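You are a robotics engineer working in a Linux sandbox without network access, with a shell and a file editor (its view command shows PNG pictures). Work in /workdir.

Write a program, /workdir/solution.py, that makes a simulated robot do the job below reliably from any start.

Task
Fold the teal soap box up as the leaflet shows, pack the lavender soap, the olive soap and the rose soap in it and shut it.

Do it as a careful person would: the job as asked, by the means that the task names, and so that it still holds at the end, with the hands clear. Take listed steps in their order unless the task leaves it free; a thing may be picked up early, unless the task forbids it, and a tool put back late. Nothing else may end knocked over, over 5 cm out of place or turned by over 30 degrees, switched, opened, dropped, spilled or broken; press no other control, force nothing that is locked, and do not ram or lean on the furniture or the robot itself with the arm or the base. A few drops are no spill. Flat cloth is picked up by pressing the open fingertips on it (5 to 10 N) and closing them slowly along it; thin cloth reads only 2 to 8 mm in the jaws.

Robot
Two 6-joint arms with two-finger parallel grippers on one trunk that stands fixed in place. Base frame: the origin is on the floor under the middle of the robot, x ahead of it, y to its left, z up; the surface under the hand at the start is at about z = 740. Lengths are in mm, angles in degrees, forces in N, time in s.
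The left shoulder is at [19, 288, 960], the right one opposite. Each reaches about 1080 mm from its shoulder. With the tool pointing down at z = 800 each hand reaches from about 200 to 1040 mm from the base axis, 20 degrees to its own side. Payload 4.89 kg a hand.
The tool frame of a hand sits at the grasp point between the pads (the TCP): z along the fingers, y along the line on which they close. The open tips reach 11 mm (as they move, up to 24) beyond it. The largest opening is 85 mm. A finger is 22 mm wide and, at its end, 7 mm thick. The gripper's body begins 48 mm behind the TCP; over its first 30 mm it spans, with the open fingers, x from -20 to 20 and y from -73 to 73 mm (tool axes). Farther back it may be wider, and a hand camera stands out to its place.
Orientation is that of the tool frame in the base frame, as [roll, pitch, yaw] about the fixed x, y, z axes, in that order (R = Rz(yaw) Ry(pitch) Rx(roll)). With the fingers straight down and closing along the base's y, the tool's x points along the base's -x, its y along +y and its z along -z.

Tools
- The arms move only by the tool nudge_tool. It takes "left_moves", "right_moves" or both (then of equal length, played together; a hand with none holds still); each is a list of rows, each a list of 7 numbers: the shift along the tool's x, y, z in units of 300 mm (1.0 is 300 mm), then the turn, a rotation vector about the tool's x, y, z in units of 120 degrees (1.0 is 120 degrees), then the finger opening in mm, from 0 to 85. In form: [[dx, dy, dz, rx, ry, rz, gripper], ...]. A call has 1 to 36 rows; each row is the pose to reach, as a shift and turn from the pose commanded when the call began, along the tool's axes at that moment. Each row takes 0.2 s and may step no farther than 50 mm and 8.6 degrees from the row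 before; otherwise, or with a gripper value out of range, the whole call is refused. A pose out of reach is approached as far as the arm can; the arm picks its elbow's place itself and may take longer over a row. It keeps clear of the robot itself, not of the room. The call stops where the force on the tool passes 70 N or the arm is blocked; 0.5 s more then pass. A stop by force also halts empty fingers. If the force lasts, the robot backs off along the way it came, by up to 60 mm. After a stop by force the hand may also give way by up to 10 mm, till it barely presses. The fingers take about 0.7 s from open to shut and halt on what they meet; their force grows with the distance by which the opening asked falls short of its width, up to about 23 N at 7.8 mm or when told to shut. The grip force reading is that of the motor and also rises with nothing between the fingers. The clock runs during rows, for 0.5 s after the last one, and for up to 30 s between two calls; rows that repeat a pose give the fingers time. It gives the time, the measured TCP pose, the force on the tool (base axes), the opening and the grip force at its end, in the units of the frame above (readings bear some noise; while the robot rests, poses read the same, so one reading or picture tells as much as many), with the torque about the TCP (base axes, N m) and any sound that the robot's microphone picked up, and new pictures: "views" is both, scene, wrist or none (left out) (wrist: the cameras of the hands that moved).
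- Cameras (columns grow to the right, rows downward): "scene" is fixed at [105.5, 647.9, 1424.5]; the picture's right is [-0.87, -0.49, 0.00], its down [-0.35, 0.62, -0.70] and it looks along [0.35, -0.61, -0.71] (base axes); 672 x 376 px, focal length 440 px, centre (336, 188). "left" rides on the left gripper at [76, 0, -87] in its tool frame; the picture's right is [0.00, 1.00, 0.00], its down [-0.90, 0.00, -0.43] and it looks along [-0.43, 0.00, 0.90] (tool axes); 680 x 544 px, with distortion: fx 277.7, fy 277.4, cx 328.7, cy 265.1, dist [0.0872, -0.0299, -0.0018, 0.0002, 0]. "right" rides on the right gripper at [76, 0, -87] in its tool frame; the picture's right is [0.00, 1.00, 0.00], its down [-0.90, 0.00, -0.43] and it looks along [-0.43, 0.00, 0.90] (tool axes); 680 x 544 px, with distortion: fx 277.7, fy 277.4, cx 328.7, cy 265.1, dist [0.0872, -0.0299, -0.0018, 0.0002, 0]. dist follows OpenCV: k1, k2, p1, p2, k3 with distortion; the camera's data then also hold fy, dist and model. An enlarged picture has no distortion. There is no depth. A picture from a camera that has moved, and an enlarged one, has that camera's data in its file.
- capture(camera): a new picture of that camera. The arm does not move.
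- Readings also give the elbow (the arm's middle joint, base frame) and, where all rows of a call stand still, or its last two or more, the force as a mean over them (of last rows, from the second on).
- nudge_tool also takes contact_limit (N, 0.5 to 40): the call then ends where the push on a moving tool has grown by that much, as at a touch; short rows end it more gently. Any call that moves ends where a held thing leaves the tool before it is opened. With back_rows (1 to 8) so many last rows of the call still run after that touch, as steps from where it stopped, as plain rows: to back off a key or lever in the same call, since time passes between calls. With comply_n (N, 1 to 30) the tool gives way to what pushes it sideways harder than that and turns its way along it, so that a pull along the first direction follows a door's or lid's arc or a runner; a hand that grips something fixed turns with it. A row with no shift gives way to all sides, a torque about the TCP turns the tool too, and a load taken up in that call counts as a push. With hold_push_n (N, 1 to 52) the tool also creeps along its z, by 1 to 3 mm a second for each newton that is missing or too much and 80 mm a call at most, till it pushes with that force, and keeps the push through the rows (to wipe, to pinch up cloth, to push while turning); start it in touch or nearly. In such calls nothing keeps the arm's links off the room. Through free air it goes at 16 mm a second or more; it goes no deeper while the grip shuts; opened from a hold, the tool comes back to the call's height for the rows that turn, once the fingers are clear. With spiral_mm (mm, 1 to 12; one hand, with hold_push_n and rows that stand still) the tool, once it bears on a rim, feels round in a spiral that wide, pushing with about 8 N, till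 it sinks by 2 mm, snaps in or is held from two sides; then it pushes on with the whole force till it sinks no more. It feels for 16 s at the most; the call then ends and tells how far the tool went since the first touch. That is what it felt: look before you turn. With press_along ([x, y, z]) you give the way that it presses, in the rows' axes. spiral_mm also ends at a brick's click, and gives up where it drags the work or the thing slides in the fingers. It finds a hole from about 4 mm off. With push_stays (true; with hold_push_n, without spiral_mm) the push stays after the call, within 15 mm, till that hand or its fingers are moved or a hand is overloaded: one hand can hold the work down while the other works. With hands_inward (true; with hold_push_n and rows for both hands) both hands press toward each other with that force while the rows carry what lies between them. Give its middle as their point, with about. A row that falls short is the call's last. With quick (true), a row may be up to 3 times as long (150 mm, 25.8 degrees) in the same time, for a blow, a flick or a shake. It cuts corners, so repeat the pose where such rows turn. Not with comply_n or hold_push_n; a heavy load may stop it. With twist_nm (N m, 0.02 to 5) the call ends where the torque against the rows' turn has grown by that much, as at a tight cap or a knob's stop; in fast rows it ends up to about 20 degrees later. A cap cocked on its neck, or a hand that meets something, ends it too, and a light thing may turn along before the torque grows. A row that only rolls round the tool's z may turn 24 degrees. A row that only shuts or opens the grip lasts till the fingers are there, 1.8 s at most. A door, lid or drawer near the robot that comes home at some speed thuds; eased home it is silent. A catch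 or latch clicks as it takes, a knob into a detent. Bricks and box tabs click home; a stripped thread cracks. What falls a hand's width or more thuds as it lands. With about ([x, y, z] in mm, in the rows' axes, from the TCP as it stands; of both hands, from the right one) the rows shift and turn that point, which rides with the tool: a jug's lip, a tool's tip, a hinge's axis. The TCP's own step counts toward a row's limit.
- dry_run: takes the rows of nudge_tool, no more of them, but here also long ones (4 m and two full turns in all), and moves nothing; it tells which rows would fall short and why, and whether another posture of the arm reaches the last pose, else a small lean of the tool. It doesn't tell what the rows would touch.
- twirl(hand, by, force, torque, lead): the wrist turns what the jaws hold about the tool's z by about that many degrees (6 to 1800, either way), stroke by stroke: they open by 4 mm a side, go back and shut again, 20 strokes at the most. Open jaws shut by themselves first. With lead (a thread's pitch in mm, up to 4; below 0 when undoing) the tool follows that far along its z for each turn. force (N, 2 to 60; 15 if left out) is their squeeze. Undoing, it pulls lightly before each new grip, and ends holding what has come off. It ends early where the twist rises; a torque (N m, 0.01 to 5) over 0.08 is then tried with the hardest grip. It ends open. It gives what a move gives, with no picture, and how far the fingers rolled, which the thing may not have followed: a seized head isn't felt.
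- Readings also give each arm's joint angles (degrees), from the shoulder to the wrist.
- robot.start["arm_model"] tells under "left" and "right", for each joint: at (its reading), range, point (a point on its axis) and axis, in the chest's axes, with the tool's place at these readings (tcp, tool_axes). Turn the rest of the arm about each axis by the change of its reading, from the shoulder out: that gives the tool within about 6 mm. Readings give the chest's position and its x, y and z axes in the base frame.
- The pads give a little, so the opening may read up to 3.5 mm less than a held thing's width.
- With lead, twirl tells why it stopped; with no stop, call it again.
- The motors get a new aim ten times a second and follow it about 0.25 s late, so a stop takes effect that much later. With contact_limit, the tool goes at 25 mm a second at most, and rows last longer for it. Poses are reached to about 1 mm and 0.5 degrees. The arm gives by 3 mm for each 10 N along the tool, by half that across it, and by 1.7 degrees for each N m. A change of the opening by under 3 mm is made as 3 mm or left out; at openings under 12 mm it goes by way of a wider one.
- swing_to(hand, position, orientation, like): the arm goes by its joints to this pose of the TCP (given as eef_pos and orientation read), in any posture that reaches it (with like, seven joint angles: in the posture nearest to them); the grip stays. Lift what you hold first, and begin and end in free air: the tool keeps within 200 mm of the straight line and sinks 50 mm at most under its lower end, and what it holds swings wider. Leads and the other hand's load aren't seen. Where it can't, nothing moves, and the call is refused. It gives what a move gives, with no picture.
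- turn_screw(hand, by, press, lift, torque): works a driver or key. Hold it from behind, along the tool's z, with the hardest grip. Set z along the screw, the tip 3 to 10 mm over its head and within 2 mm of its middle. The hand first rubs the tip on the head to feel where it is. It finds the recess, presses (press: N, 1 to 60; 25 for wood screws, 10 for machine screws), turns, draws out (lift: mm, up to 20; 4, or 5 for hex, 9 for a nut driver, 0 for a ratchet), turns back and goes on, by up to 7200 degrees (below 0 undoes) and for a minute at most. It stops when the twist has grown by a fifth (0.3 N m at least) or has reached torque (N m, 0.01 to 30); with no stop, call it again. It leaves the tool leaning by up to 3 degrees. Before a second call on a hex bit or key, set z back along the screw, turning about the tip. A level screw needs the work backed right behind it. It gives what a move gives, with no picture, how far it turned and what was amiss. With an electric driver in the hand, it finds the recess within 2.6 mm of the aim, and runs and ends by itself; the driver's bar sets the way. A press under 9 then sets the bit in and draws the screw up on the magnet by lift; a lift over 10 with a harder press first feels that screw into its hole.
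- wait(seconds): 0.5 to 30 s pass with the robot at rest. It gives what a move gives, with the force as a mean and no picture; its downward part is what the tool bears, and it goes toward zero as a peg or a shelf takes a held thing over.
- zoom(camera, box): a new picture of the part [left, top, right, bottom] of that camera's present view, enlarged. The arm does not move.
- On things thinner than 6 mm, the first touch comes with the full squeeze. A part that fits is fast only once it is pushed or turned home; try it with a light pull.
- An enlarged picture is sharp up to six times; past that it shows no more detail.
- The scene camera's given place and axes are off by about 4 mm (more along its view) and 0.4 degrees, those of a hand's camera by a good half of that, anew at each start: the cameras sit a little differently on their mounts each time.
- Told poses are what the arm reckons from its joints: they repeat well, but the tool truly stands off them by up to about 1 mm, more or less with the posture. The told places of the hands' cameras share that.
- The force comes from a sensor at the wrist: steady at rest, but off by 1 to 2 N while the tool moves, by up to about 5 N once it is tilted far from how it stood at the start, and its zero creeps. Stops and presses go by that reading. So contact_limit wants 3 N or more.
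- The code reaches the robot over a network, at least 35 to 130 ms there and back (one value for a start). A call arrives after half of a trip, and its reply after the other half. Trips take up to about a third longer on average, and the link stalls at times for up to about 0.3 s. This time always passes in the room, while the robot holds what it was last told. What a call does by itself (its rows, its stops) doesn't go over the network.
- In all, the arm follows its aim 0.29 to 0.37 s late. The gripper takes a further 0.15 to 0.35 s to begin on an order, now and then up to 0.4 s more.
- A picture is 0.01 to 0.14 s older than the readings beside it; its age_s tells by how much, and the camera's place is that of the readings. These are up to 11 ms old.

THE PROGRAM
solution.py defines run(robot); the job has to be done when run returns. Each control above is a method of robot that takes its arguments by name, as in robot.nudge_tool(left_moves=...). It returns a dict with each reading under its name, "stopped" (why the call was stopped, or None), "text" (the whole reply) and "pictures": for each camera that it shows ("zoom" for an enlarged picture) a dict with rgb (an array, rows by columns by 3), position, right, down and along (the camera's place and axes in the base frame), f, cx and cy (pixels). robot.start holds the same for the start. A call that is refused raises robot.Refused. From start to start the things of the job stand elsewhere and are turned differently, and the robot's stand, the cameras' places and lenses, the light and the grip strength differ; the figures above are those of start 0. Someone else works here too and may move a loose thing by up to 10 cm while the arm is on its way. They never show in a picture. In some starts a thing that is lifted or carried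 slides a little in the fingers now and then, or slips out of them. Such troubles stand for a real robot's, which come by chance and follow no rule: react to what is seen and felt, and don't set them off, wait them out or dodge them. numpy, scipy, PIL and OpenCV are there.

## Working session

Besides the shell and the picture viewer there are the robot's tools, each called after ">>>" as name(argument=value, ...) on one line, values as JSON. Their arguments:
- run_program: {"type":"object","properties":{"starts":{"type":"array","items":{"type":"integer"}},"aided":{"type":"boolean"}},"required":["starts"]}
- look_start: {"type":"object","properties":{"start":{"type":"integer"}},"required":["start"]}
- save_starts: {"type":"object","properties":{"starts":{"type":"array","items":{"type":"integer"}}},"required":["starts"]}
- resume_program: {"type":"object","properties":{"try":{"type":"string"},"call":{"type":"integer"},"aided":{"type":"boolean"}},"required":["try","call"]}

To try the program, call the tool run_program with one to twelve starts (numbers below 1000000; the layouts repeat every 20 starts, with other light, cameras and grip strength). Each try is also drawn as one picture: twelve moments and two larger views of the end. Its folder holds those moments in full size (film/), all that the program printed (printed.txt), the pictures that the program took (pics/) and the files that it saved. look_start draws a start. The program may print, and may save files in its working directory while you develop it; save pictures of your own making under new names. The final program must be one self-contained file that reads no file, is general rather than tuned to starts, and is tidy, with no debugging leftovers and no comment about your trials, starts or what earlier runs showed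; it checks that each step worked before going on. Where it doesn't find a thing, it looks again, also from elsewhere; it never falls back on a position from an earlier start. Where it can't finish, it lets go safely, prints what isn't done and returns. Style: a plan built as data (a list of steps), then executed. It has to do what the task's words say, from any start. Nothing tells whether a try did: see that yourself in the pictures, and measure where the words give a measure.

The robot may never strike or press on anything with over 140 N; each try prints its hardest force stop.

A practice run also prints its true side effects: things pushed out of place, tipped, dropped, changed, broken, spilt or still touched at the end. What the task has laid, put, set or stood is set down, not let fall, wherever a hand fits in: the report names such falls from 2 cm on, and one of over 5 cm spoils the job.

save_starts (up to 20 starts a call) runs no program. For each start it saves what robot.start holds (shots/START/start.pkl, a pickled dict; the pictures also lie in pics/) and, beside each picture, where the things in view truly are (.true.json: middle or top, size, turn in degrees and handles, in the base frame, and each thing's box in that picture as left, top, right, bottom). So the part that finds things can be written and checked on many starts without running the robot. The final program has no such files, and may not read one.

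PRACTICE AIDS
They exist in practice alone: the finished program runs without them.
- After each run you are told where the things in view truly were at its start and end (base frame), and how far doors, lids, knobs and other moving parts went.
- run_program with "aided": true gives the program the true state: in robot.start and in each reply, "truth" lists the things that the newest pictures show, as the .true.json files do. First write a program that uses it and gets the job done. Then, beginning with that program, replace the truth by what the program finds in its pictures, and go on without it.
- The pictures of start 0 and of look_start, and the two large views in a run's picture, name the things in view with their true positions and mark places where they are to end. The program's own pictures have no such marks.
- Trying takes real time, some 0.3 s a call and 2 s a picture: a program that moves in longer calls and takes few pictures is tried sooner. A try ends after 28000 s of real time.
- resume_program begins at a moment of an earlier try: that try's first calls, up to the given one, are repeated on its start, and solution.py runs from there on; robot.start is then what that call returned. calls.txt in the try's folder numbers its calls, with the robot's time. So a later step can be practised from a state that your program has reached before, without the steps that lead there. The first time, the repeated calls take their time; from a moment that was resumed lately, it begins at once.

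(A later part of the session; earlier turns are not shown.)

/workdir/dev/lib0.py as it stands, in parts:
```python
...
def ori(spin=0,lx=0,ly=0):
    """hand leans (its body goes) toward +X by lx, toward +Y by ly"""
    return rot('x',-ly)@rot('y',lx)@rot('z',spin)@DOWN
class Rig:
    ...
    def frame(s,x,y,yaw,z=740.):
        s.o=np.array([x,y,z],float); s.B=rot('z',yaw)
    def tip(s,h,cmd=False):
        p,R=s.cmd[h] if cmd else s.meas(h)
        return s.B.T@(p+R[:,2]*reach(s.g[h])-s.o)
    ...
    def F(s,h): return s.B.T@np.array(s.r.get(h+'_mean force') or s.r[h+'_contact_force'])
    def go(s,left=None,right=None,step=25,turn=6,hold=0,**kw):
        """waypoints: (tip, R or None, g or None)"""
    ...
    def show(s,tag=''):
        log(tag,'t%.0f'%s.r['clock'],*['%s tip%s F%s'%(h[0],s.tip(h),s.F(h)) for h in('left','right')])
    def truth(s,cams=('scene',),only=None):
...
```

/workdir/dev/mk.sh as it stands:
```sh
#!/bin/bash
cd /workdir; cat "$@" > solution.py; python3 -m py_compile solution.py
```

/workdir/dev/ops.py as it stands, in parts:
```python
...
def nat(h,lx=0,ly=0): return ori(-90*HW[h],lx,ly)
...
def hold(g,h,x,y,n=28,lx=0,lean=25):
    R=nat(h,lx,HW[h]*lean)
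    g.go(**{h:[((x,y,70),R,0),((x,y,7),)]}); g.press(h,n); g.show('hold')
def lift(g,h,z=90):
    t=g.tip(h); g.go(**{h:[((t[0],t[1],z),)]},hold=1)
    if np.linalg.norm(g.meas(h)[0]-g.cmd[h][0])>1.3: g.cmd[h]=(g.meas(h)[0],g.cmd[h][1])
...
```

```bash
cd /workdir; ls; ls dev runs
```

```text
__pycache__
dev
pics
runs
shots
solution.py
start0
dev:
cam.py
e1.py
e2.py
e3.py
last.sh
lib0.py
mk.sh
ops.py
ops2.py

runs:
002_start10
003_start10
004_start10
005_start10
006_start10
007_start10
008_start10
009_start10
010_start10
011_start10
012_start10
013_start10
014_start10
015_start10
016_start10
```

```bash
cd /workdir; cat dev/lib0.py; echo ------; cat dev/ops.py; echo ------; cat dev/ops2.py; echo -----; cat dev/e2.py; echo -----; cat dev/e3.py; cat dev/cam.py
```

```text
import numpy as np, pickle
from scipy.spatial.transform import Rotation as Rot
np.set_printoptions(precision=1,suppress=True,linewidth=200)
LOG=open('log.txt','w')
def log(*a):
    print(*a,file=LOG,flush=True)
DOWN=np.diag([-1.,1,-1])
def rot(ax,deg): return Rot.from_euler(ax,deg,degrees=True).as_matrix()
def reach(g): return 24.3-57.15+np.sqrt(57.15**2-(g/2-5.5)**2)
def ori(spin=0,lx=0,ly=0):
    """hand leans (its body goes) toward +X by lx, toward +Y by ly"""
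    return rot('x',-ly)@rot('y',lx)@rot('z',spin)@DOWN
class Rig:
    def __init__(s,robot):
        s.robot=robot; s.r=robot.start
        s.cmd={h:s.meas(h) for h in('left','right')}
        s.g={h:min(85.,max(0.,s.r[h+'_gripper_width'])) for h in s.cmd}
        s.o=np.zeros(3); s.B=np.eye(3)
    def meas(s,h):
        return np.array(s.r[h+'_eef_pos'],float), Rot.from_euler('xyz',s.r[h+'_orientation'],degrees=True).as_matrix()
    def frame(s,x,y,yaw,z=740.):
        s.o=np.array([x,y,z],float); s.B=rot('z',yaw)
    def tip(s,h,cmd=False):
        p,R=s.cmd[h] if cmd else s.meas(h)
        return s.B.T@(p+R[:,2]*reach(s.g[h])-s.o)
    def R(s,h): return s.B.T@s.cmd[h][1]
    def F(s,h): return s.B.T@np.array(s.r.get(h+'_mean force') or s.r[h+'_contact_force'])
    def go(s,left=None,right=None,step=25,turn=6,hold=0,**kw):
        """waypoints: (tip, R or None, g or None)"""
        W={h:w for h,w in(('left',left),('right',right)) if w}
        K={}
        for h,w in W.items():
            p,R=s.cmd[h]; g=s.g[h]; K[h]=[(p,R,g)]
            for q in w:
                q=tuple(q)+(None,)*(3-len(q))
                if q[1] is not None: R=s.B@q[1]
                if q[2] is not None: g=q[2]
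                if q[0] is not None: p=s.o+s.B@np.array(q[0],float)-R[:,2]*reach(g)
                K[h].append((p,R,g))
        m=max(len(k) for k in K.values())
        for h in K: K[h]+=[K[h][-1]]*(m-len(K[h]))
        P={h:[] for h in K}
        for i in range(1,m):
            n=1
            for h,k in K.items():
                n=max(n,int(np.ceil(np.linalg.norm(k[i][0]-k[i-1][0])/step)),int(np.ceil(np.degrees(Rot.from_matrix(k[i-1][1].T@k[i][1]).magnitude())/turn)))
            for h,k in K.items():
                w=Rot.from_matrix(k[i-1][1].T@k[i][1]).as_rotvec()
                for j in range(1,n+1):
                    t=j/n
                    P[h].append((k[i-1][0]*(1-t)+k[i][0]*t,k[i-1][1]@Rot.from_rotvec(w*t).as_matrix(),k[i][2]))
        for h in P: P[h]+=[P[h][-1]]*hold
        N=len(next(iter(P.values())))
        a=0
        while a<N:
            b=min(N,a+(36 if turn<3 else 24)); args={}
            for h in P:
                p0,R0=s.cmd[h]
                args[h+'_moves']=[[*map(float,R0.T@(p-p0)/300),*map(float,Rot.from_matrix(R0.T@R).as_rotvec(degrees=True)/120),float(g)] for p,R,g in P[h][a:b]]
            k2=dict(kw)
            if b<N: k2.pop('views',None)
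            s.r=s.robot.nudge_tool(**args,**k2)
            for h in P: s.cmd[h]=P[h][b-1][:2]; s.g[h]=P[h][b-1][2]
            if s.r['stopped'] or 'hold_push_n' in kw or 'comply_n' in kw:
                if s.r['stopped']: log('   stopped:',s.r['stopped'])
                for h in P: s.cmd[h]=s.meas(h)
                if s.r['stopped']: break
            extra=[l for l in s.r['text'].split('\n') if not l.startswith(('clock','left_','right_','chest','left joints','right joints','stops so far'))]
            if extra: log('   text:',extra)
            a=b
        return s.r['stopped']
    def show(s,tag=''):
        log(tag,'t%.0f'%s.r['clock'],*['%s tip%s F%s'%(h[0],s.tip(h),s.F(h)) for h in('left','right')])
    def truth(s,cams=('scene',),only=None):
        T={}
        for c in cams:
            r=s.robot.capture(camera=c)
            for t in r.get('truth',[]): T[t['name']]=t
        A={''.join(w[0] for w in n[14:].split())+('' if n[14:]!='lid' else 'id'):t['now'] for n,t in T.items() if 'now' in t}
        b=T.get('teal soap box')
        log('      ',{k:v for k,v in A.items() if (only is None and abs(v)>0.5) or (only and k in only)},b and (b['centre'],b['yaw'],b['tilt']))
        return T
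    def press(s,h,n,d=(0,0,-1),stays=True,rows=8):
        a=[float(v) for v in s.R(h).T@np.array(d,float)]
        s.go(**{h:[(None,)]},hold=rows,hold_push_n=n,push_stays=stays,press_along=a)
------
HW={'left':1,'right':-1}
OTHER={'left':'right','right':'left'}
def nat(h,lx=0,ly=0): return ori(-90*HW[h],lx,ly)
def sync(g,cams=('left',)):
    T=g.truth(cams); b=T.get('teal soap box')
    if not b: return T
    ax=[t['axis'] for n,t in T.items() if n[14:] in('back wall','lid','lid flap')]+[-np.array(t['axis']) for n,t in T.items() if n[14:] in('front wall','inner wall','wall top')]
    yaw=np.degrees(np.arctan2(ax[0][1],ax[0][0])) if ax else b['yaw']
    g.frame(b['centre'][0],b['centre'][1],yaw); return T
def hold(g,h,x,y,n=28,lx=0,lean=25):
    R=nat(h,lx,HW[h]*lean)
    g.go(**{h:[((x,y,70),R,0),((x,y,7),)]}); g.press(h,n); g.show('hold')
def lift(g,h,z=90):
    t=g.tip(h); g.go(**{h:[((t[0],t[1],z),)]},hold=1)
    if np.linalg.norm(g.meas(h)[0]-g.cmd[h][0])>1.3: g.cmd[h]=(g.meas(h)[0],g.cmd[h][1])
def park(g,h):
    lift(g,h,110); g.go(**{h:[((0,HW[h]*200,170),nat(h,0,HW[h]*15))]})
def prise(g,h,hinge,out,L,R,amax=50,N=12,probe=()):
    hinge=np.array([*hinge,0.]); out=np.array([*out,0.]); up=np.array([0,0,1.])
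    P=lambda r,z: hinge+out*r+up*z
    g.go(**{h:[(P(L+14,70),R,0),(P(L+14,3),)]})
    g.go(**{h:[(P(L+14,-5),)]},contact_limit=4,step=1); z=g.tip(h)[2]
    r=L+4
    g.go(**{h:[(P(L+9,z),),(P(r,z-0.7),)]},step=1.5,hold=2)
    for k in range(6):
        f=g.F(h)@out
        if f>N-1.5: break
        r-=min(2.5,max(0.6,(N-f)/2.6)); g.go(**{h:[(P(r,z-0.7),)]},step=1.5,hold=2)
    g.show('edge')
    e=(g.tip(h)-hinge)@out; d=e-r
    arc=[(P(e+L*(np.cos(t)-1)-d*np.cos(t),z+(L-d)*np.sin(t)),) for t in np.radians(np.arange(2.5,amax+1,2.5))]
    a=0
    for b in probe:
        g.go(**{h:arc[a:b]},hold=2); g.show('arc'); g.truth([h],('fw','wt','iw')); a=b
    g.go(**{h:arc[a:]},hold=2); g.show('arc')
    t=g.tip(h)
    g.go(**{h:[(t+out*15,),(P(L+22,15),),(P(L+22,1),)]},step=8)
def pushpt(a,L=45,r=33):
    t=np.radians(a)
    if a<=90: return (12.5+L*np.cos(t)+1.4*np.sin(t),max(1,1.4+L*np.sin(t)-18))
    n=np.array([np.sin(t),-np.cos(t)])
    prof=np.array([(-6,0),(-11,6),(-12.5,9)])
    c=prof[np.argmin(prof@n)]
    return tuple(np.array([0,1.4])+r*np.array([np.cos(t),np.sin(t)])+1.4*n-c)
def side(g,h,s,y):
    prise(g,h,(s*101.5,y),(s,0),45,nat(h))
    W=lambda a:((s*(101.5+pushpt(a)[0]),y,pushpt(a)[1]),)
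    g.go(**{h:[W(a) for a in np.linspace(15,134,18)]},step=8)
    g.r=g.robot.wait(seconds=8); g.show('over')
    g.go(**{h:[W(a) for a in np.linspace(134,55,8)]},step=12)
    lift(g,h)
def ear(g,h,s,e,gap=22):
    """inner finger's pad face X, finger centre Y, opening"""
    def W(xi,dy,op,z=12): return ((s*(101.5+xi+op/2),e*(68.2+dy),z),None,op)
    g.go(**{h:[(W(30,36,0,75)[0],nat(h,0,HW[h]*8),0),W(30,36,0)]})
    g.go(**{h:[W(10,36,0),W(-8,32,20),W(-20,22,40),W(-28,10,55),W(-30,-5,55),W(-28,-18,55),W(-24,-28,50)]},step=6); g.show('swept')
    g.go(**{h:[W(-24+(24+2-gap)*k/4,-28,50+(gap-50)*k/4) for k in range(1,5)]},hold=3)
    g.r=g.robot.wait(seconds=8); g.show('pinch')
    g.go(**{h:[W(-24,-26,34),W(-30,-15,42),W(-32,0,48),W(-32,15,50),W(-30,30,50),W(-30,30,50,75)]},step=8)

def front(g,h):
    prise(g,h,(0,-71.5),(0,-1),95.5,ori(0,0,0),amax=40); g.truth(['left','right'])
------
def e2(a): return np.array([np.cos(np.radians(a)),np.sin(np.radians(a))])
def chain_end(a,w,i): return 45*e2(a)+6.6*e2(a+w)+44*e2(a+w+i)
def prise_front(g,h,N=8):
    R=ori(0,0,0); out=np.array([0,-1.,0]); L=95.5
    P=lambda r,z: np.array([0,-71.5-r,z])
    g.go(**{h:[(P(L+14,70),R,0),(P(L+14,3),)]})
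    g.go(**{h:[(P(L+14,-5),)]},contact_limit=4,step=1); z=g.tip(h)[2]
    r=L+4
    g.go(**{h:[(P(L+9,z),),(P(r,z-0.7),)]},step=1.5,hold=2)
    for k in range(6):
        f=g.F(h)@out
        if f>N-1.5: break
        r-=min(2.5,max(0.6,(N-f)/2.6)); g.go(**{h:[(P(r,z-0.7),)]},step=1.5,hold=2)
    g.show('edge')
    e=-g.tip(h)[1]-71.5; d0=e-r; arc=[]
    for a in [1,2,3.5,5,6.5,8,9.5,11,13,15,17,19,21,24,27,30,33,36,39,42]:
        m=min(a,11); d=d0+2.5*m/11
        q=chain_end(a,.75*m,.65*m)-d*e2(a+1.0*m)+[e-95.6,z]
        arc.append((P(*q),))
    a=0
    for b in (4,8,13,20):
        g.go(**{h:arc[a:b]},hold=2); g.show('arc'); g.truth([h],('fw','wt','iw')); a=b
    t=g.tip(h)
    g.go(**{h:[(t+out*20,),(P(L+22,35),),(P(L+22,3),)]},step=8)
-----
def run(robot):
    g=Rig(robot); g.frame(445.3,-35,-0.45)
    park(g,'left')
    hold(g,'right',-20,-30)
    side(g,'left',1,10)
    lift(g,'right',30); hold(g,'right',20,-30)
    side(g,'left',-1,10)
    sync(g,['left','right'])
    ear(g,'left',-1,1); g.truth(['left'])
    lift(g,'right',30); hold(g,'right',-20,-30)
    ear(g,'left',1,1)
    park(g,'right'); sync(g,['left'])
    hold(g,'left',-20,30)
    ear(g,'right',1,-1)
    lift(g,'left',30); hold(g,'left',20,30)
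    ear(g,'right',-1,-1)
    park(g,'right'); sync(g,['left'])
    lift(g,'left',30); hold(g,'left',0,40)
    sync(g,['left','right'])
    front(g,'right')
-----
def run(robot):
    g=Rig(robot); g.frame(449.5,-35.3,-1)
    h='right'
    prise(g,h,(0,-119),(0,-1),48,ori(0,0,0),amax=45,N=14,probe=(4,10)); T=g.truth(['right'],('fw','wt','iw'))
    if T['teal soap box wall top']['now']<5: return
    def W(a):
        q=chain_end(a,22,8)
        return ((0,-71.5-q[0]-12,max(2,q[1]-20)),)
    only=('fw','wt','iw','rs','ls','rfe','lfe')
    for a,b in((0,20),(20,40),(40,60),(60,85)):
        g.go(right=[W(x) for x in np.linspace(a,b,7)],hold=2); g.show('%d'%b); g.truth(['right'],only)
    for y,z in [(-52,72),(-44,66),(-38,58),(-35,49),(-35,40)]:
        g.go(right=[((0,y-6,z),)],hold=3,step=4); g.show('%d %d'%(y,z)); g.truth(['left'],only)
import numpy as np, cv2
def project(p,P):
    P=np.asarray(P,float); d=P-p['position']
    z=d@p['along']; x=(d@p['right'])/z; y=(d@p['down'])/z
    if 'dist' in p and p['dist'] is not None:
        k1,k2,p1,p2,k3=p['dist']; r2=x*x+y*y; f=1+k1*r2+k2*r2*r2+k3*r2**3
        x,y=x*f+2*p1*x*y+p2*(r2+2*x*x), y*f+p1*(r2+2*y*y)+2*p2*x*y
    return np.stack([p['cx']+p['f']*x,p['cy']+p.get('fy',p['f'])*y],-1)
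def ortho(p,c,yaw,xr,yr,s,z):
    xs=np.arange(xr[0],xr[1],1/s); ys=np.arange(yr[0],yr[1],1/s)
    Y,X=np.meshgrid(ys,xs)   # rows: x ; cols: y
    a=np.radians(yaw)
    P=np.stack([c[0]+np.cos(a)*X-np.sin(a)*Y,c[1]+np.sin(a)*X+np.cos(a)*Y,np.full_like(X,z)],-1)
    uv=project(p,P).astype(np.float32)
    return cv2.remap(p['rgb'],uv[...,0],uv[...,1],cv2.INTER_LINEAR)
```

```bash
cd /workdir; ls runs/016_start10 runs/016_start10/pics runs/016_start10/film pics start0 start0/pics; cat runs/016_start10/log.txt | cut -c1-220
```

```text
pics:

runs/016_start10:
calls.txt
film
film.png
log.txt
pics
printed.txt
solution.py

runs/016_start10/film:
00_208s.png
01_208s.png
02_220s.png
03_220s.png
04_220s.png
05_232s.png
06_232s.png
07_245s.png
08_245s.png
09_245s.png
10_253s.png
11_253s.png

runs/016_start10/pics:
100_right.json
100_right.png
102_right.json
102_right.png
106_right.json
106_right.png
108_right.json
108_right.png
110_right.json
110_right.png
112_right.json
112_right.png
114_right.json
114_right.png
117_left.json
117_left.png
119_left.json
119_left.png
121_left.json
121_left.png
123_left.json
123_left.png
125_left.json
125_left.png

start0:
pics

start0/pics:
000_left.json
000_left.png
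000_right.json
000_right.png
000_scene.json
000_scene.png
   stopped: stopped in row 6 (right hand): the force on the tool changed by as much as was asked; the commanded pose now lies on the row's line, as far along as the tool got
edge t222 l tip[ 1.4 40.   6.8] F[-3.8  2.5 28.2] r tip[   1.  -171.3   -0.2] F[ -0.3 -14.    2.4]
arc t225 l tip[ 1.4 40.   6.9] F[-3.6  3.4 28.2] r tip[   0.9 -170.4    6.8] F[ -0.4 -13.2   0.2]
       {'iw': 2.8, 'wt': 2.9, 'fw': 1.5} ([450.0, -35.0, 741.0], -1.0, 0)
arc t227 l tip[ 1.5 40.3  6.9] F[-3.3  4.4 28.2] r tip[   0.8 -167.4   18.1] F[  0.6 -12.8   1. ]
       {'iw': 7.8, 'wt': 8.1, 'fw': 3.7} ([450.0, -35.0, 741.0], -1.0, 0)
arc t230 l tip[ 1.6 40.5  6.8] F[-3.   5.2 28. ] r tip[   0.8 -158.3   31.4] F[  0.1 -11.9   3.5]
       {'iw': 1.5, 'wt': 8.8, 'fw': 0.0} ([450.0, -34.0, 741.0], -2.0, 0)
20 t235 l tip[ 1.7 40.5  6.8] F[-2.5  4.8 27.9] r tip[   0.8 -160.8   34.6] F[-0.7 -7.8  2.3]
       {'iw': 14.3, 'wt': 27.7, 'fw': 5.3, 'rs': 77.0, 'ls': 75.8, 'rfe': 90.9, 'lfe': 91.8} ([450.0, -34.0, 741.0], -2.0, 0)
40 t238 l tip[ 1.8 40.4  6.8] F[-2.3  4.2 27.9] r tip[   0.8 -136.4   56.2] F[-1.   0.6 -1.2]
       {'iw': 0.8, 'wt': 9.2, 'fw': -0.0, 'rfe': 90.9, 'lfe': 91.8, 'rs': 77.0, 'ls': 75.8} ([451.0, -34.0, 741.0], -2.0, 0)
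60 t240 l tip[ 1.9 40.1  6.8] F[-2.1  3.8 27.8] r tip[   0.3 -106.4   69.6] F[-0.4  0.2 -0.6]
       {'wt': 9.2, 'fw': -0.0, 'iw': 0.8, 'rfe': 90.9, 'lfe': 91.8, 'rs': 77.0, 'ls': 75.8} ([451.0, -35.0, 741.0], -2.0, 0)
85 t243 l tip[ 2.  40.   6.8] F[-1.8  3.5 27.8] r tip[  0.3 -66.8  71.3] F[-0.6  0.6 -0.6]
       {'fw': -0.0, 'lfe': 91.8, 'rfe': 90.9, 'wt': 9.2, 'rs': 77.0, 'ls': 75.8, 'iw': 0.8} ([451.0, -35.0, 741.0], -2.0, 0)
-52 72 t245 l tip[ 2.  40.   6.8] F[-1.7  3.3 27.7] r tip[  0.6 -57.9  72.2] F[-0.7  0.3 -0.2]
       {'fw': -0.0, 'lfe': 91.8, 'rfe': 90.9, 'wt': 9.2, 'rs': 77.0, 'ls': 75.8, 'iw': 0.8} ([451.0, -35.0, 741.0], -2.0, 0)
-44 66 t247 l tip[ 2.1 39.9  6.8] F[-1.5  3.2 27.7] r tip[  0.4 -49.9  65.8] F[-0.4 -0.  -0.1]
       {'fw': -0.0, 'lfe': 91.8, 'rfe': 90.9, 'wt': 9.2, 'rs': 77.0, 'ls': 75.8, 'iw': 0.8} ([451.0, -35.0, 741.0], -2.0, 0)
-38 58 t249 l tip[ 2.2 40.   6.8] F[-1.4  3.  27.7] r tip[  0.2 -44.   58.3] F[-0.7  0.4 -0.3]
       {'fw': -0.0, 'lfe': 91.8, 'rfe': 90.9, 'wt': 9.2, 'rs': 77.0, 'ls': 75.8, 'iw': 0.8} ([451.0, -35.0, 741.0], -2.0, 0)
-35 49 t251 l tip[ 2.2 40.   6.8] F[-1.3  2.9 27.6] r tip[  0.4 -40.5  49.1] F[-1.   0.5 -0.3]
       {'fw': -0.0, 'lfe': 91.8, 'rfe': 90.9, 'wt': 9.2, 'rs': 77.0, 'ls': 75.8, 'iw': 0.8} ([451.0, -35.0, 741.0], -2.0, 0)
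-35 40 t253 l tip[ 2.2 40.   6.8] F[-1.2  2.8 27.6] r tip[ -0.1 -40.7  40.4] F[-0.5  0.7 -0.2]
       {'fw': -0.0, 'lfe': 91.8, 'rfe': 90.9, 'wt': 9.2, 'rs': 77.0, 'ls': 75.8, 'iw': 0.8} ([451.0, -35.0, 741.0], -2.0, 0)
```

View /workdir/runs/016_start10/film.png

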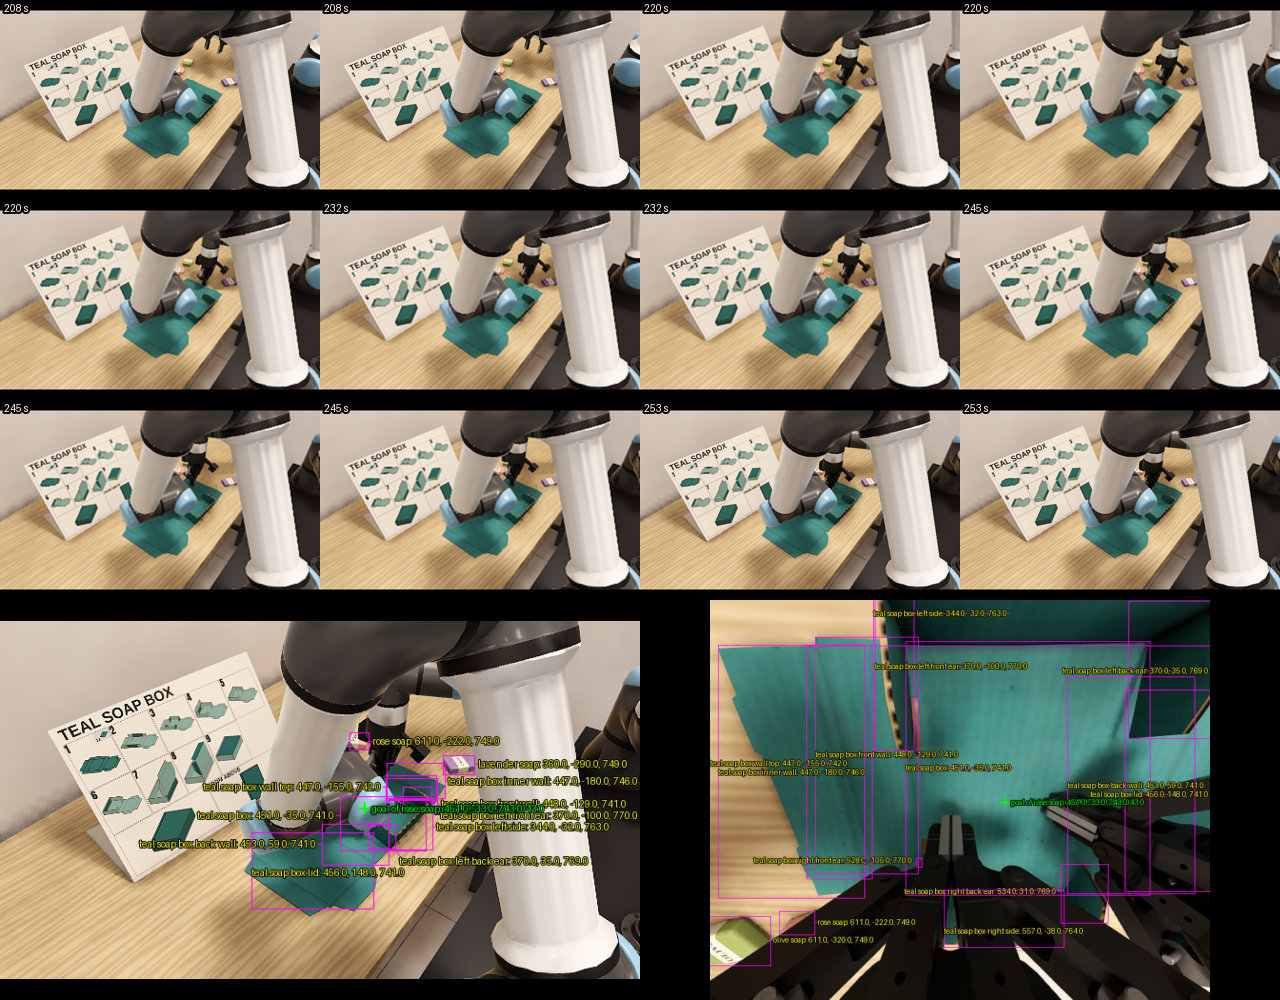

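```bash
cd /workdir; ls runs/002_start10/pics runs/003_start10/pics | head -60; ls /tmp/*.png 2>/dev/null | head -30; python3 -c "
import json
d=json.load(open('shots/10/pics/000_scene.true.json'))
d=d if isinstance(d,list) else d.get('things',d)
for t in d: print(t)
" | cut -c1-420
```

```text
runs/002_start10/pics:
000_left.json
000_left.png
000_right.json
000_right.png
000_scene.json
000_scene.png
001_left.json
001_left.png
001_scene.json
001_scene.png
002_zoom.json
002_zoom.png
003_zoom.json
003_zoom.png
004_zoom.json
004_zoom.png
005_zoom.json
005_zoom.png
006_zoom.json
006_zoom.png
007_left.json
007_left.png
007_scene.json
007_scene.png
008_zoom.json
008_zoom.png

runs/003_start10/pics:
000_left.json
000_left.png
000_right.json
000_right.png
000_scene.json
000_scene.png
001_zoom.json
001_zoom.png
002_left.json
002_left.png
003_zoom.json
003_zoom.png
004_zoom.json
004_zoom.png
005_zoom.json
005_zoom.png
006_zoom.json
006_zoom.png
007_left.json
007_left.png
008_zoom.json
008_zoom.png
009_zoom.json
009_zoom.png
010_zoom.json
010_zoom.png
011_zoom.json
011_zoom.png
014_right.json
014_right.png
017_right.json
/tmp/a.png
/tmp/b.png
/tmp/c.png
/tmp/scene_0.png
/tmp/scene_1.png
{'name': 'teal soap box', 'centre': [445.0, -35.0, 741.0], 'size': [203.0, 143.0, 3.0], 'yaw': 0.0, 'tilt': 0, 'foot_top_z': [740.0, 743.0], 'box': [326, 162, 449, 243]}
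{'name': 'lavender soap', 'centre': [360.0, -290.0, 749.0], 'size': [68.0, 44.0, 19.0], 'yaw': 50.0, 'tilt': 0, 'foot_top_z': [740.0, 759.0], 'box': [465, 141, 500, 161]}
{'name': 'teal soap box inside', 'top': [445.0, -33.0, 743.0], 'size': [176.0, 106.0], 'yaw': 0.0}
{'name': 'olive soap', 'centre': [611.0, -320.0, 749.0], 'size': [68.0, 44.0, 19.0], 'yaw': 108.0, 'tilt': 0, 'foot_top_z': [740.0, 759.0], 'box': [383, 97, 407, 119]}
{'name': 'rose soap', 'centre': [611.0, -222.0, 749.0], 'size': [68.0, 44.0, 19.0], 'yaw': -158.0, 'tilt': 0, 'foot_top_z': [740.0, 759.0], 'box': [357, 117, 388, 135]}
{'name': 'teal soap box right back ear', 'centre': [570.0, 58.0, 741.0], 'handles': [[566.0, 77.0, 741.0]], 'moves': 'turns', 'axis': [1.0, -0.01, 0.0], 'pivot': [571.0, 33.0, 741.0], 'now': 0.0, 'shut_open': [90.0, 0.0], 'box': [299, 187, 326, 210]}
{'name': 'box leaflet', 'centre': [745.0, 173.0, 873.0], 'size': [420.0, 193.0, 265.0], 'yaw': -97.0, 'tilt': 0, 'foot_top_z': [740.0, 1005.0], 'box': [51, 33, 316, 276]}
{'name': 'teal soap box right lid wing', 'centre': [561.0, 151.0, 741.0], 'handles': [[573.0, 161.0, 741.0]], 'moves': 'turns', 'axis': [-0.01, -1.0, 0.0], 'pivot': [544.0, 148.0, 741.0], 'now': 0.0, 'shut_open': [90.0, 0.0], 'box': [261, 210, 312, 247]}
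{'name': 'teal soap box right side', 'centre': [570.0, -36.0, 741.0], 'moves': 'turns', 'axis': [-0.01, -1.0, 0.0], 'pivot': [547.0, -35.0, 741.0], 'now': 0.0, 'shut_open': [90.0, 0.0], 'box': [310, 155, 366, 196]}
{'name': 'teal soap box back wall', 'centre': [446.0, 60.0, 741.0], 'moves': 'turns', 'axis': [1.0, -0.01, 0.0], 'pivot': [446.0, 37.0, 741.0], 'now': -0.0, 'shut_open': [90.0, 0.0], 'box': [312, 197, 411, 257]}
{'name': 'teal soap box lid', 'centre': [447.0, 149.0, 741.0], 'moves': 'turns', 'axis': [1.0, -0.01, 0.0], 'pivot': [446.0, 82.0, 741.0], 'now': -0.0, 'shut_open': [90.0, 0.0], 'box': [267, 210, 396, 304]}
{'name': 'teal soap box lid flap', 'centre': [448.0, 233.0, 741.0], 'handles': [[448.0, 244.0, 741.0]], 'moves': 'turns', 'axis': [1.0, -0.01, 0.0], 'pivot': [448.0, 215.0, 741.0], 'now': 0.0, 'shut_open': [90.0, 0.0], 'box': [260, 251, 350, 313]}
{'name': 'teal soap box right front ear', 'centre': [569.0, -132.0, 741.0], 'handles': [[564.0, -155.0, 741.0]], 'moves': 'turns', 'axis': [-1.0, 0.01, 0.0], 'pivot': [570.0, -104.0, 741.0], 'now': -0.0, 'shut_open': [90.0, 0.0], 'box': [351, 145, 380, 162]}
{'name': 'teal soap box front wall', 'centre': [445.0, -129.0, 741.0], 'moves': 'turns', 'axis': [-1.0, 0.01, 0.0], 'pivot': [445.0, -106.0, 741.0], 'now': -0.0, 'shut_open': [90.0, 0.0], 'box': [368, 152, 460, 201]}
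{'name': 'teal soap box left back ear', 'centre': [322.0, 60.0, 741.0], 'handles': [[332.0, 79.0, 741.0]], 'moves': 'turns', 'axis': [1.0, -0.01, 0.0], 'pivot': [321.0, 35.0, 741.0], 'now': 0.0, 'shut_open': [90.0, 0.0], 'box': [399, 242, 433, 267]}
{'name': 'teal soap box left lid wing', 'centre': [333.0, 152.0, 741.0], 'handles': [[321.0, 163.0, 741.0]], 'moves': 'turns', 'axis': [0.01, 1.0, 0.0], 'pivot': [350.0, 150.0, 741.0], 'now': 0.0, 'shut_open': [90.0, 0.0], 'box': [355, 257, 400, 307]}
```

View /workdir/runs/002_start10/pics/002_zoom.png

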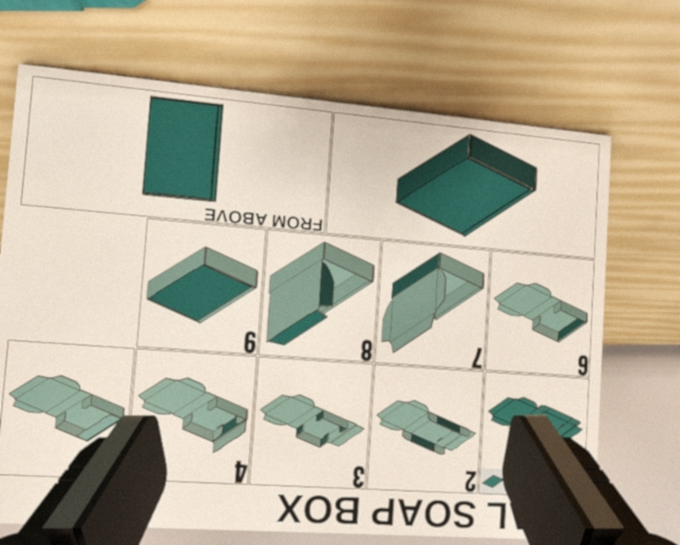

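```bash
cd /workdir
cat > dev/ops2.py <<'EOF'
def e2(a): return np.array([np.cos(np.radians(a)),np.sin(np.radians(a))])
def prise2(g,h,hinge,out,L,R,amax=50,N=12,wait=0,only=None):
    hinge=np.array([*hinge,0.]); out=np.array([*out,0.]); up=np.array([0,0,1.])
    P=lambda r,z: hinge+out*r+up*z
    g.go(**{h:[(P(L+14,70),R,0),(P(L+14,3),)]})
    g.go(**{h:[(P(L+14,-5),)]},contact_limit=4,step=1); z=g.tip(h)[2]
    r=L+4
    g.go(**{h:[(P(L+9,z),),(P(r,z-0.7),)]},step=1.5,hold=2)
    for k in range(6):
        f=g.F(h)@out
        if f>N-1.5: break
        r-=min(2.5,max(0.6,(N-f)/2.6)); g.go(**{h:[(P(r,z-0.7),)]},step=1.5,hold=2)
    g.show('edge')
    e=(g.tip(h)-hinge)@out; d=e-r
    A=lambda t,d:(P(e+L*(np.cos(t)-1)-d*np.cos(t),z+(L-d)*np.sin(t)),)
    g.go(**{h:[A(t,d) for t in np.radians(np.arange(2.5,amax+1,2.5))]},hold=2); g.show('arc')
    if only: g.truth([h],only)
    if wait: g.r=g.robot.wait(seconds=wait)
    g.go(**{h:[A(np.radians(a),dd) for a,dd in zip(np.linspace(amax,10,8),np.linspace(d,-8,8))]+[(P(L+22,8),)]},step=8)
    if only: g.truth([h],only)
def front2(g,h,only):
    R=nat(h,0,-30); c=np.array([0,9.5,5.5])
    W=lambda y,z:(np.array([0,y,z])-c,)
    lift(g,h,60)
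    g.go(**{h:[(W(-185,50)[0],R,0),W(-180,12)]})
    for pts in ([(-160,12),(-145,18)],[(-125,33)],[(-105,42)],[(-88,42),(-72,40)]):
        g.go(**{h:[W(*p) for p in pts]},step=5,hold=2); g.show('p2'); g.truth([h],only)
    g.r=g.robot.wait(seconds=8)
    g.go(**{h:[W(-88,38),W(-105,32),W(-130,32),W(-150,45)]},step=10); g.truth([h],only)
EOF
cat > dev/e3.py <<'EOF'
def run(robot):
    g=Rig(robot); g.frame(449.5,-35.3,-1)
    h='right'; only=('fw','wt','iw','rs','ls','rfe','lfe')
    lift(g,'left',30); hold(g,'left',0,0)
    prise2(g,h,(0,-119),(0,-1),48,ori(0,0,0),amax=65,N=14,wait=8,only=only)
    front2(g,h,only)
    lift(g,h,130)
    lift(g,'left',30); hold(g,'left',0,45,lean=32)
    g.go(right=[((0,-160,130),ori(0,0,0),40)])
    g.truth(['left','right'],only)
EOF
dev/mk.sh dev/lib0.py dev/ops.py dev/ops2.py dev/e3.py; cat dev/last.sh
```

```text
#!/bin/bash
cd /workdir; d=$(ls -d runs/* | tail -1); echo $d; cat $d/log.txt
```

>>> resume_program(try="013_start10", call=65, aided=true)

```text
start 10: the program ran to its end; ended at 287 s after 34 calls; force stops 0; side effects: wr gift box is still touched; picture: runs/017_start10/film.png
truly, at the start (base frame, mm): teal soap box middle [445.0, -35.0, 741.0], turned 0.0 degrees; lavender soap middle [360.0, -290.0, 749.0], turned 50.0 degrees; teal soap box inside top [445.0, -33.0, 743.0], turned 0.0 degrees; olive soap middle [611.0, -320.0, 749.0], turned 108.0 degrees; rose soap middle [611.0, -222.0, 749.0], turned -158.0 degrees; teal soap box right back ear middle [570.0, 58.0, 741.0], turned to 0.0 degrees (shut 90.0, open 0.0); box leaflet middle [745.0, 173.0, 873.0], turned -97.0 degrees; teal soap box right lid wing middle [561.0, 151.0, 741.0], turned to 0.0 degrees (shut 90.0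, open 0.0); teal soap box right side middle [570.0, -36.0, 741.0], turned to 0.0 degrees (shut 90.0, open 0.0); teal soap box back wall middle [446.0, 60.0, 741.0], turned to -0.0 degrees (shut 90.0, open 0.0); teal soap box lid middle [447.0, 149.0, 741.0], turned to -0.0 degrees (shut 90.0, open 0.0); teal soap box lid flap middle [448.0, 233.0, 741.0], turned to 0.0 degrees (shut 90.0, open 0.0); teal soap box right front ear middle [569.0, -132.0, 741.0], turned to -0.0 degrees (shut 90.0, open 0.0); teal soap box front wall middle [445.0, -129.0, 741.0], turned to -0.0 degrees (shut 90.0, open 0.0); teal soap box left back ear middle [322.0, 60.0, 741.0], turned to 0.0 degrees (shut 90.0, open 0.0); teal soap box left lid wing middle [333.0, 152.0, 741.0], turned to 0.0 degrees (shut 90.0, open 0.0)
truly, at the end (base frame, mm): teal soap box middle [451.0, -35.0, 741.0], turned -2.0 degrees; lavender soap middle [360.0, -290.0, 749.0], turned 50.0 degrees; teal soap box inside top [451.0, -33.0, 743.0], turned -2.0 degrees; olive soap middle [611.0, -320.0, 749.0], turned 108.0 degrees; rose soap middle [611.0, -222.0, 749.0], turned -158.0 degrees; teal soap box back wall middle [453.0, 59.0, 741.0], turned to 0.0 degrees (shut 90.0, open 0.0); teal soap box left back ear middle [370.0, 35.0, 769.0], turned to 91.1 degrees (shut 90.0, open 0.0); teal soap box right back ear middle [534.0, 31.0, 769.0], turned to 89.8 degrees (shut 90.0, open 0.0); teal soap box left side middle [344.0, -32.0, 763.0], turned to 75.9 degrees (shut 90.0, open 0.0); teal soap box right side middle [557.0, -38.0, 764.0], turned to 77.1 degrees (shut 90.0, open 0.0); teal soap box inner wall middle [448.0, -155.0, 776.0], turned to 1.5 degrees (shut 90.0, open 0.0); teal soap box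 lid middle [456.0, 148.0, 742.0], turned to -0.0 degrees (shut 90.0, open 0.0); teal soap box left front ear middle [370.0, -100.0, 770.0], turned to 91.8 degrees (shut 90.0, open 0.0); teal soap box wall top middle [448.0, -152.0, 751.0], turned to 73.9 degrees (shut 90.0, open 0.0); teal soap box right front ear middle [528.0, -105.0, 770.0], turned to 91.0 degrees (shut 90.0, open 0.0); teal soap box front wall middle [448.0, -129.0, 745.0], turned to 7.7 degrees (shut 90.0, open 0.0)
truly, parts that move: teal soap box right back ear turns from 90 (shut) to 0 (open) degrees: 0 at the start, 0 to 89.8 on the way, 89.8 at the end; teal soap box right lid wing turns from 90 (shut) to 0 (open) degrees: 0 at the start, 0 to 0 on the way, 0 at the end; teal soap box right side turns from 90 (shut) to 0 (open) degrees: 0 at the start, 0 to 77.1 on the way, 77.1 at the end; teal soap box back wall turns from 90 (shut) to 0 (open) degrees: -0 at the start, -0 to -0 on the way, 0 at the end; teal soap box lid turns from 90 (shut) to 0 (open) degrees: -0 at the start, -0 to -0 on the way, -0 at the end; teal soap box lid flap turns from 90 (shut) to 0 (open) degrees: 0 at the start, 0 to 0 on the way, 0 at the end; teal soap box right front ear turns from 90 (shut) to 0 (open) degrees: -0 at the start, -0 to 92.4 on the way, 91 at the end; teal soap box front wall turns from 90 (shut) to 0 (open) degrees: -0 at the start, -0 to 22.7 on the way, 7.7 at the end
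```

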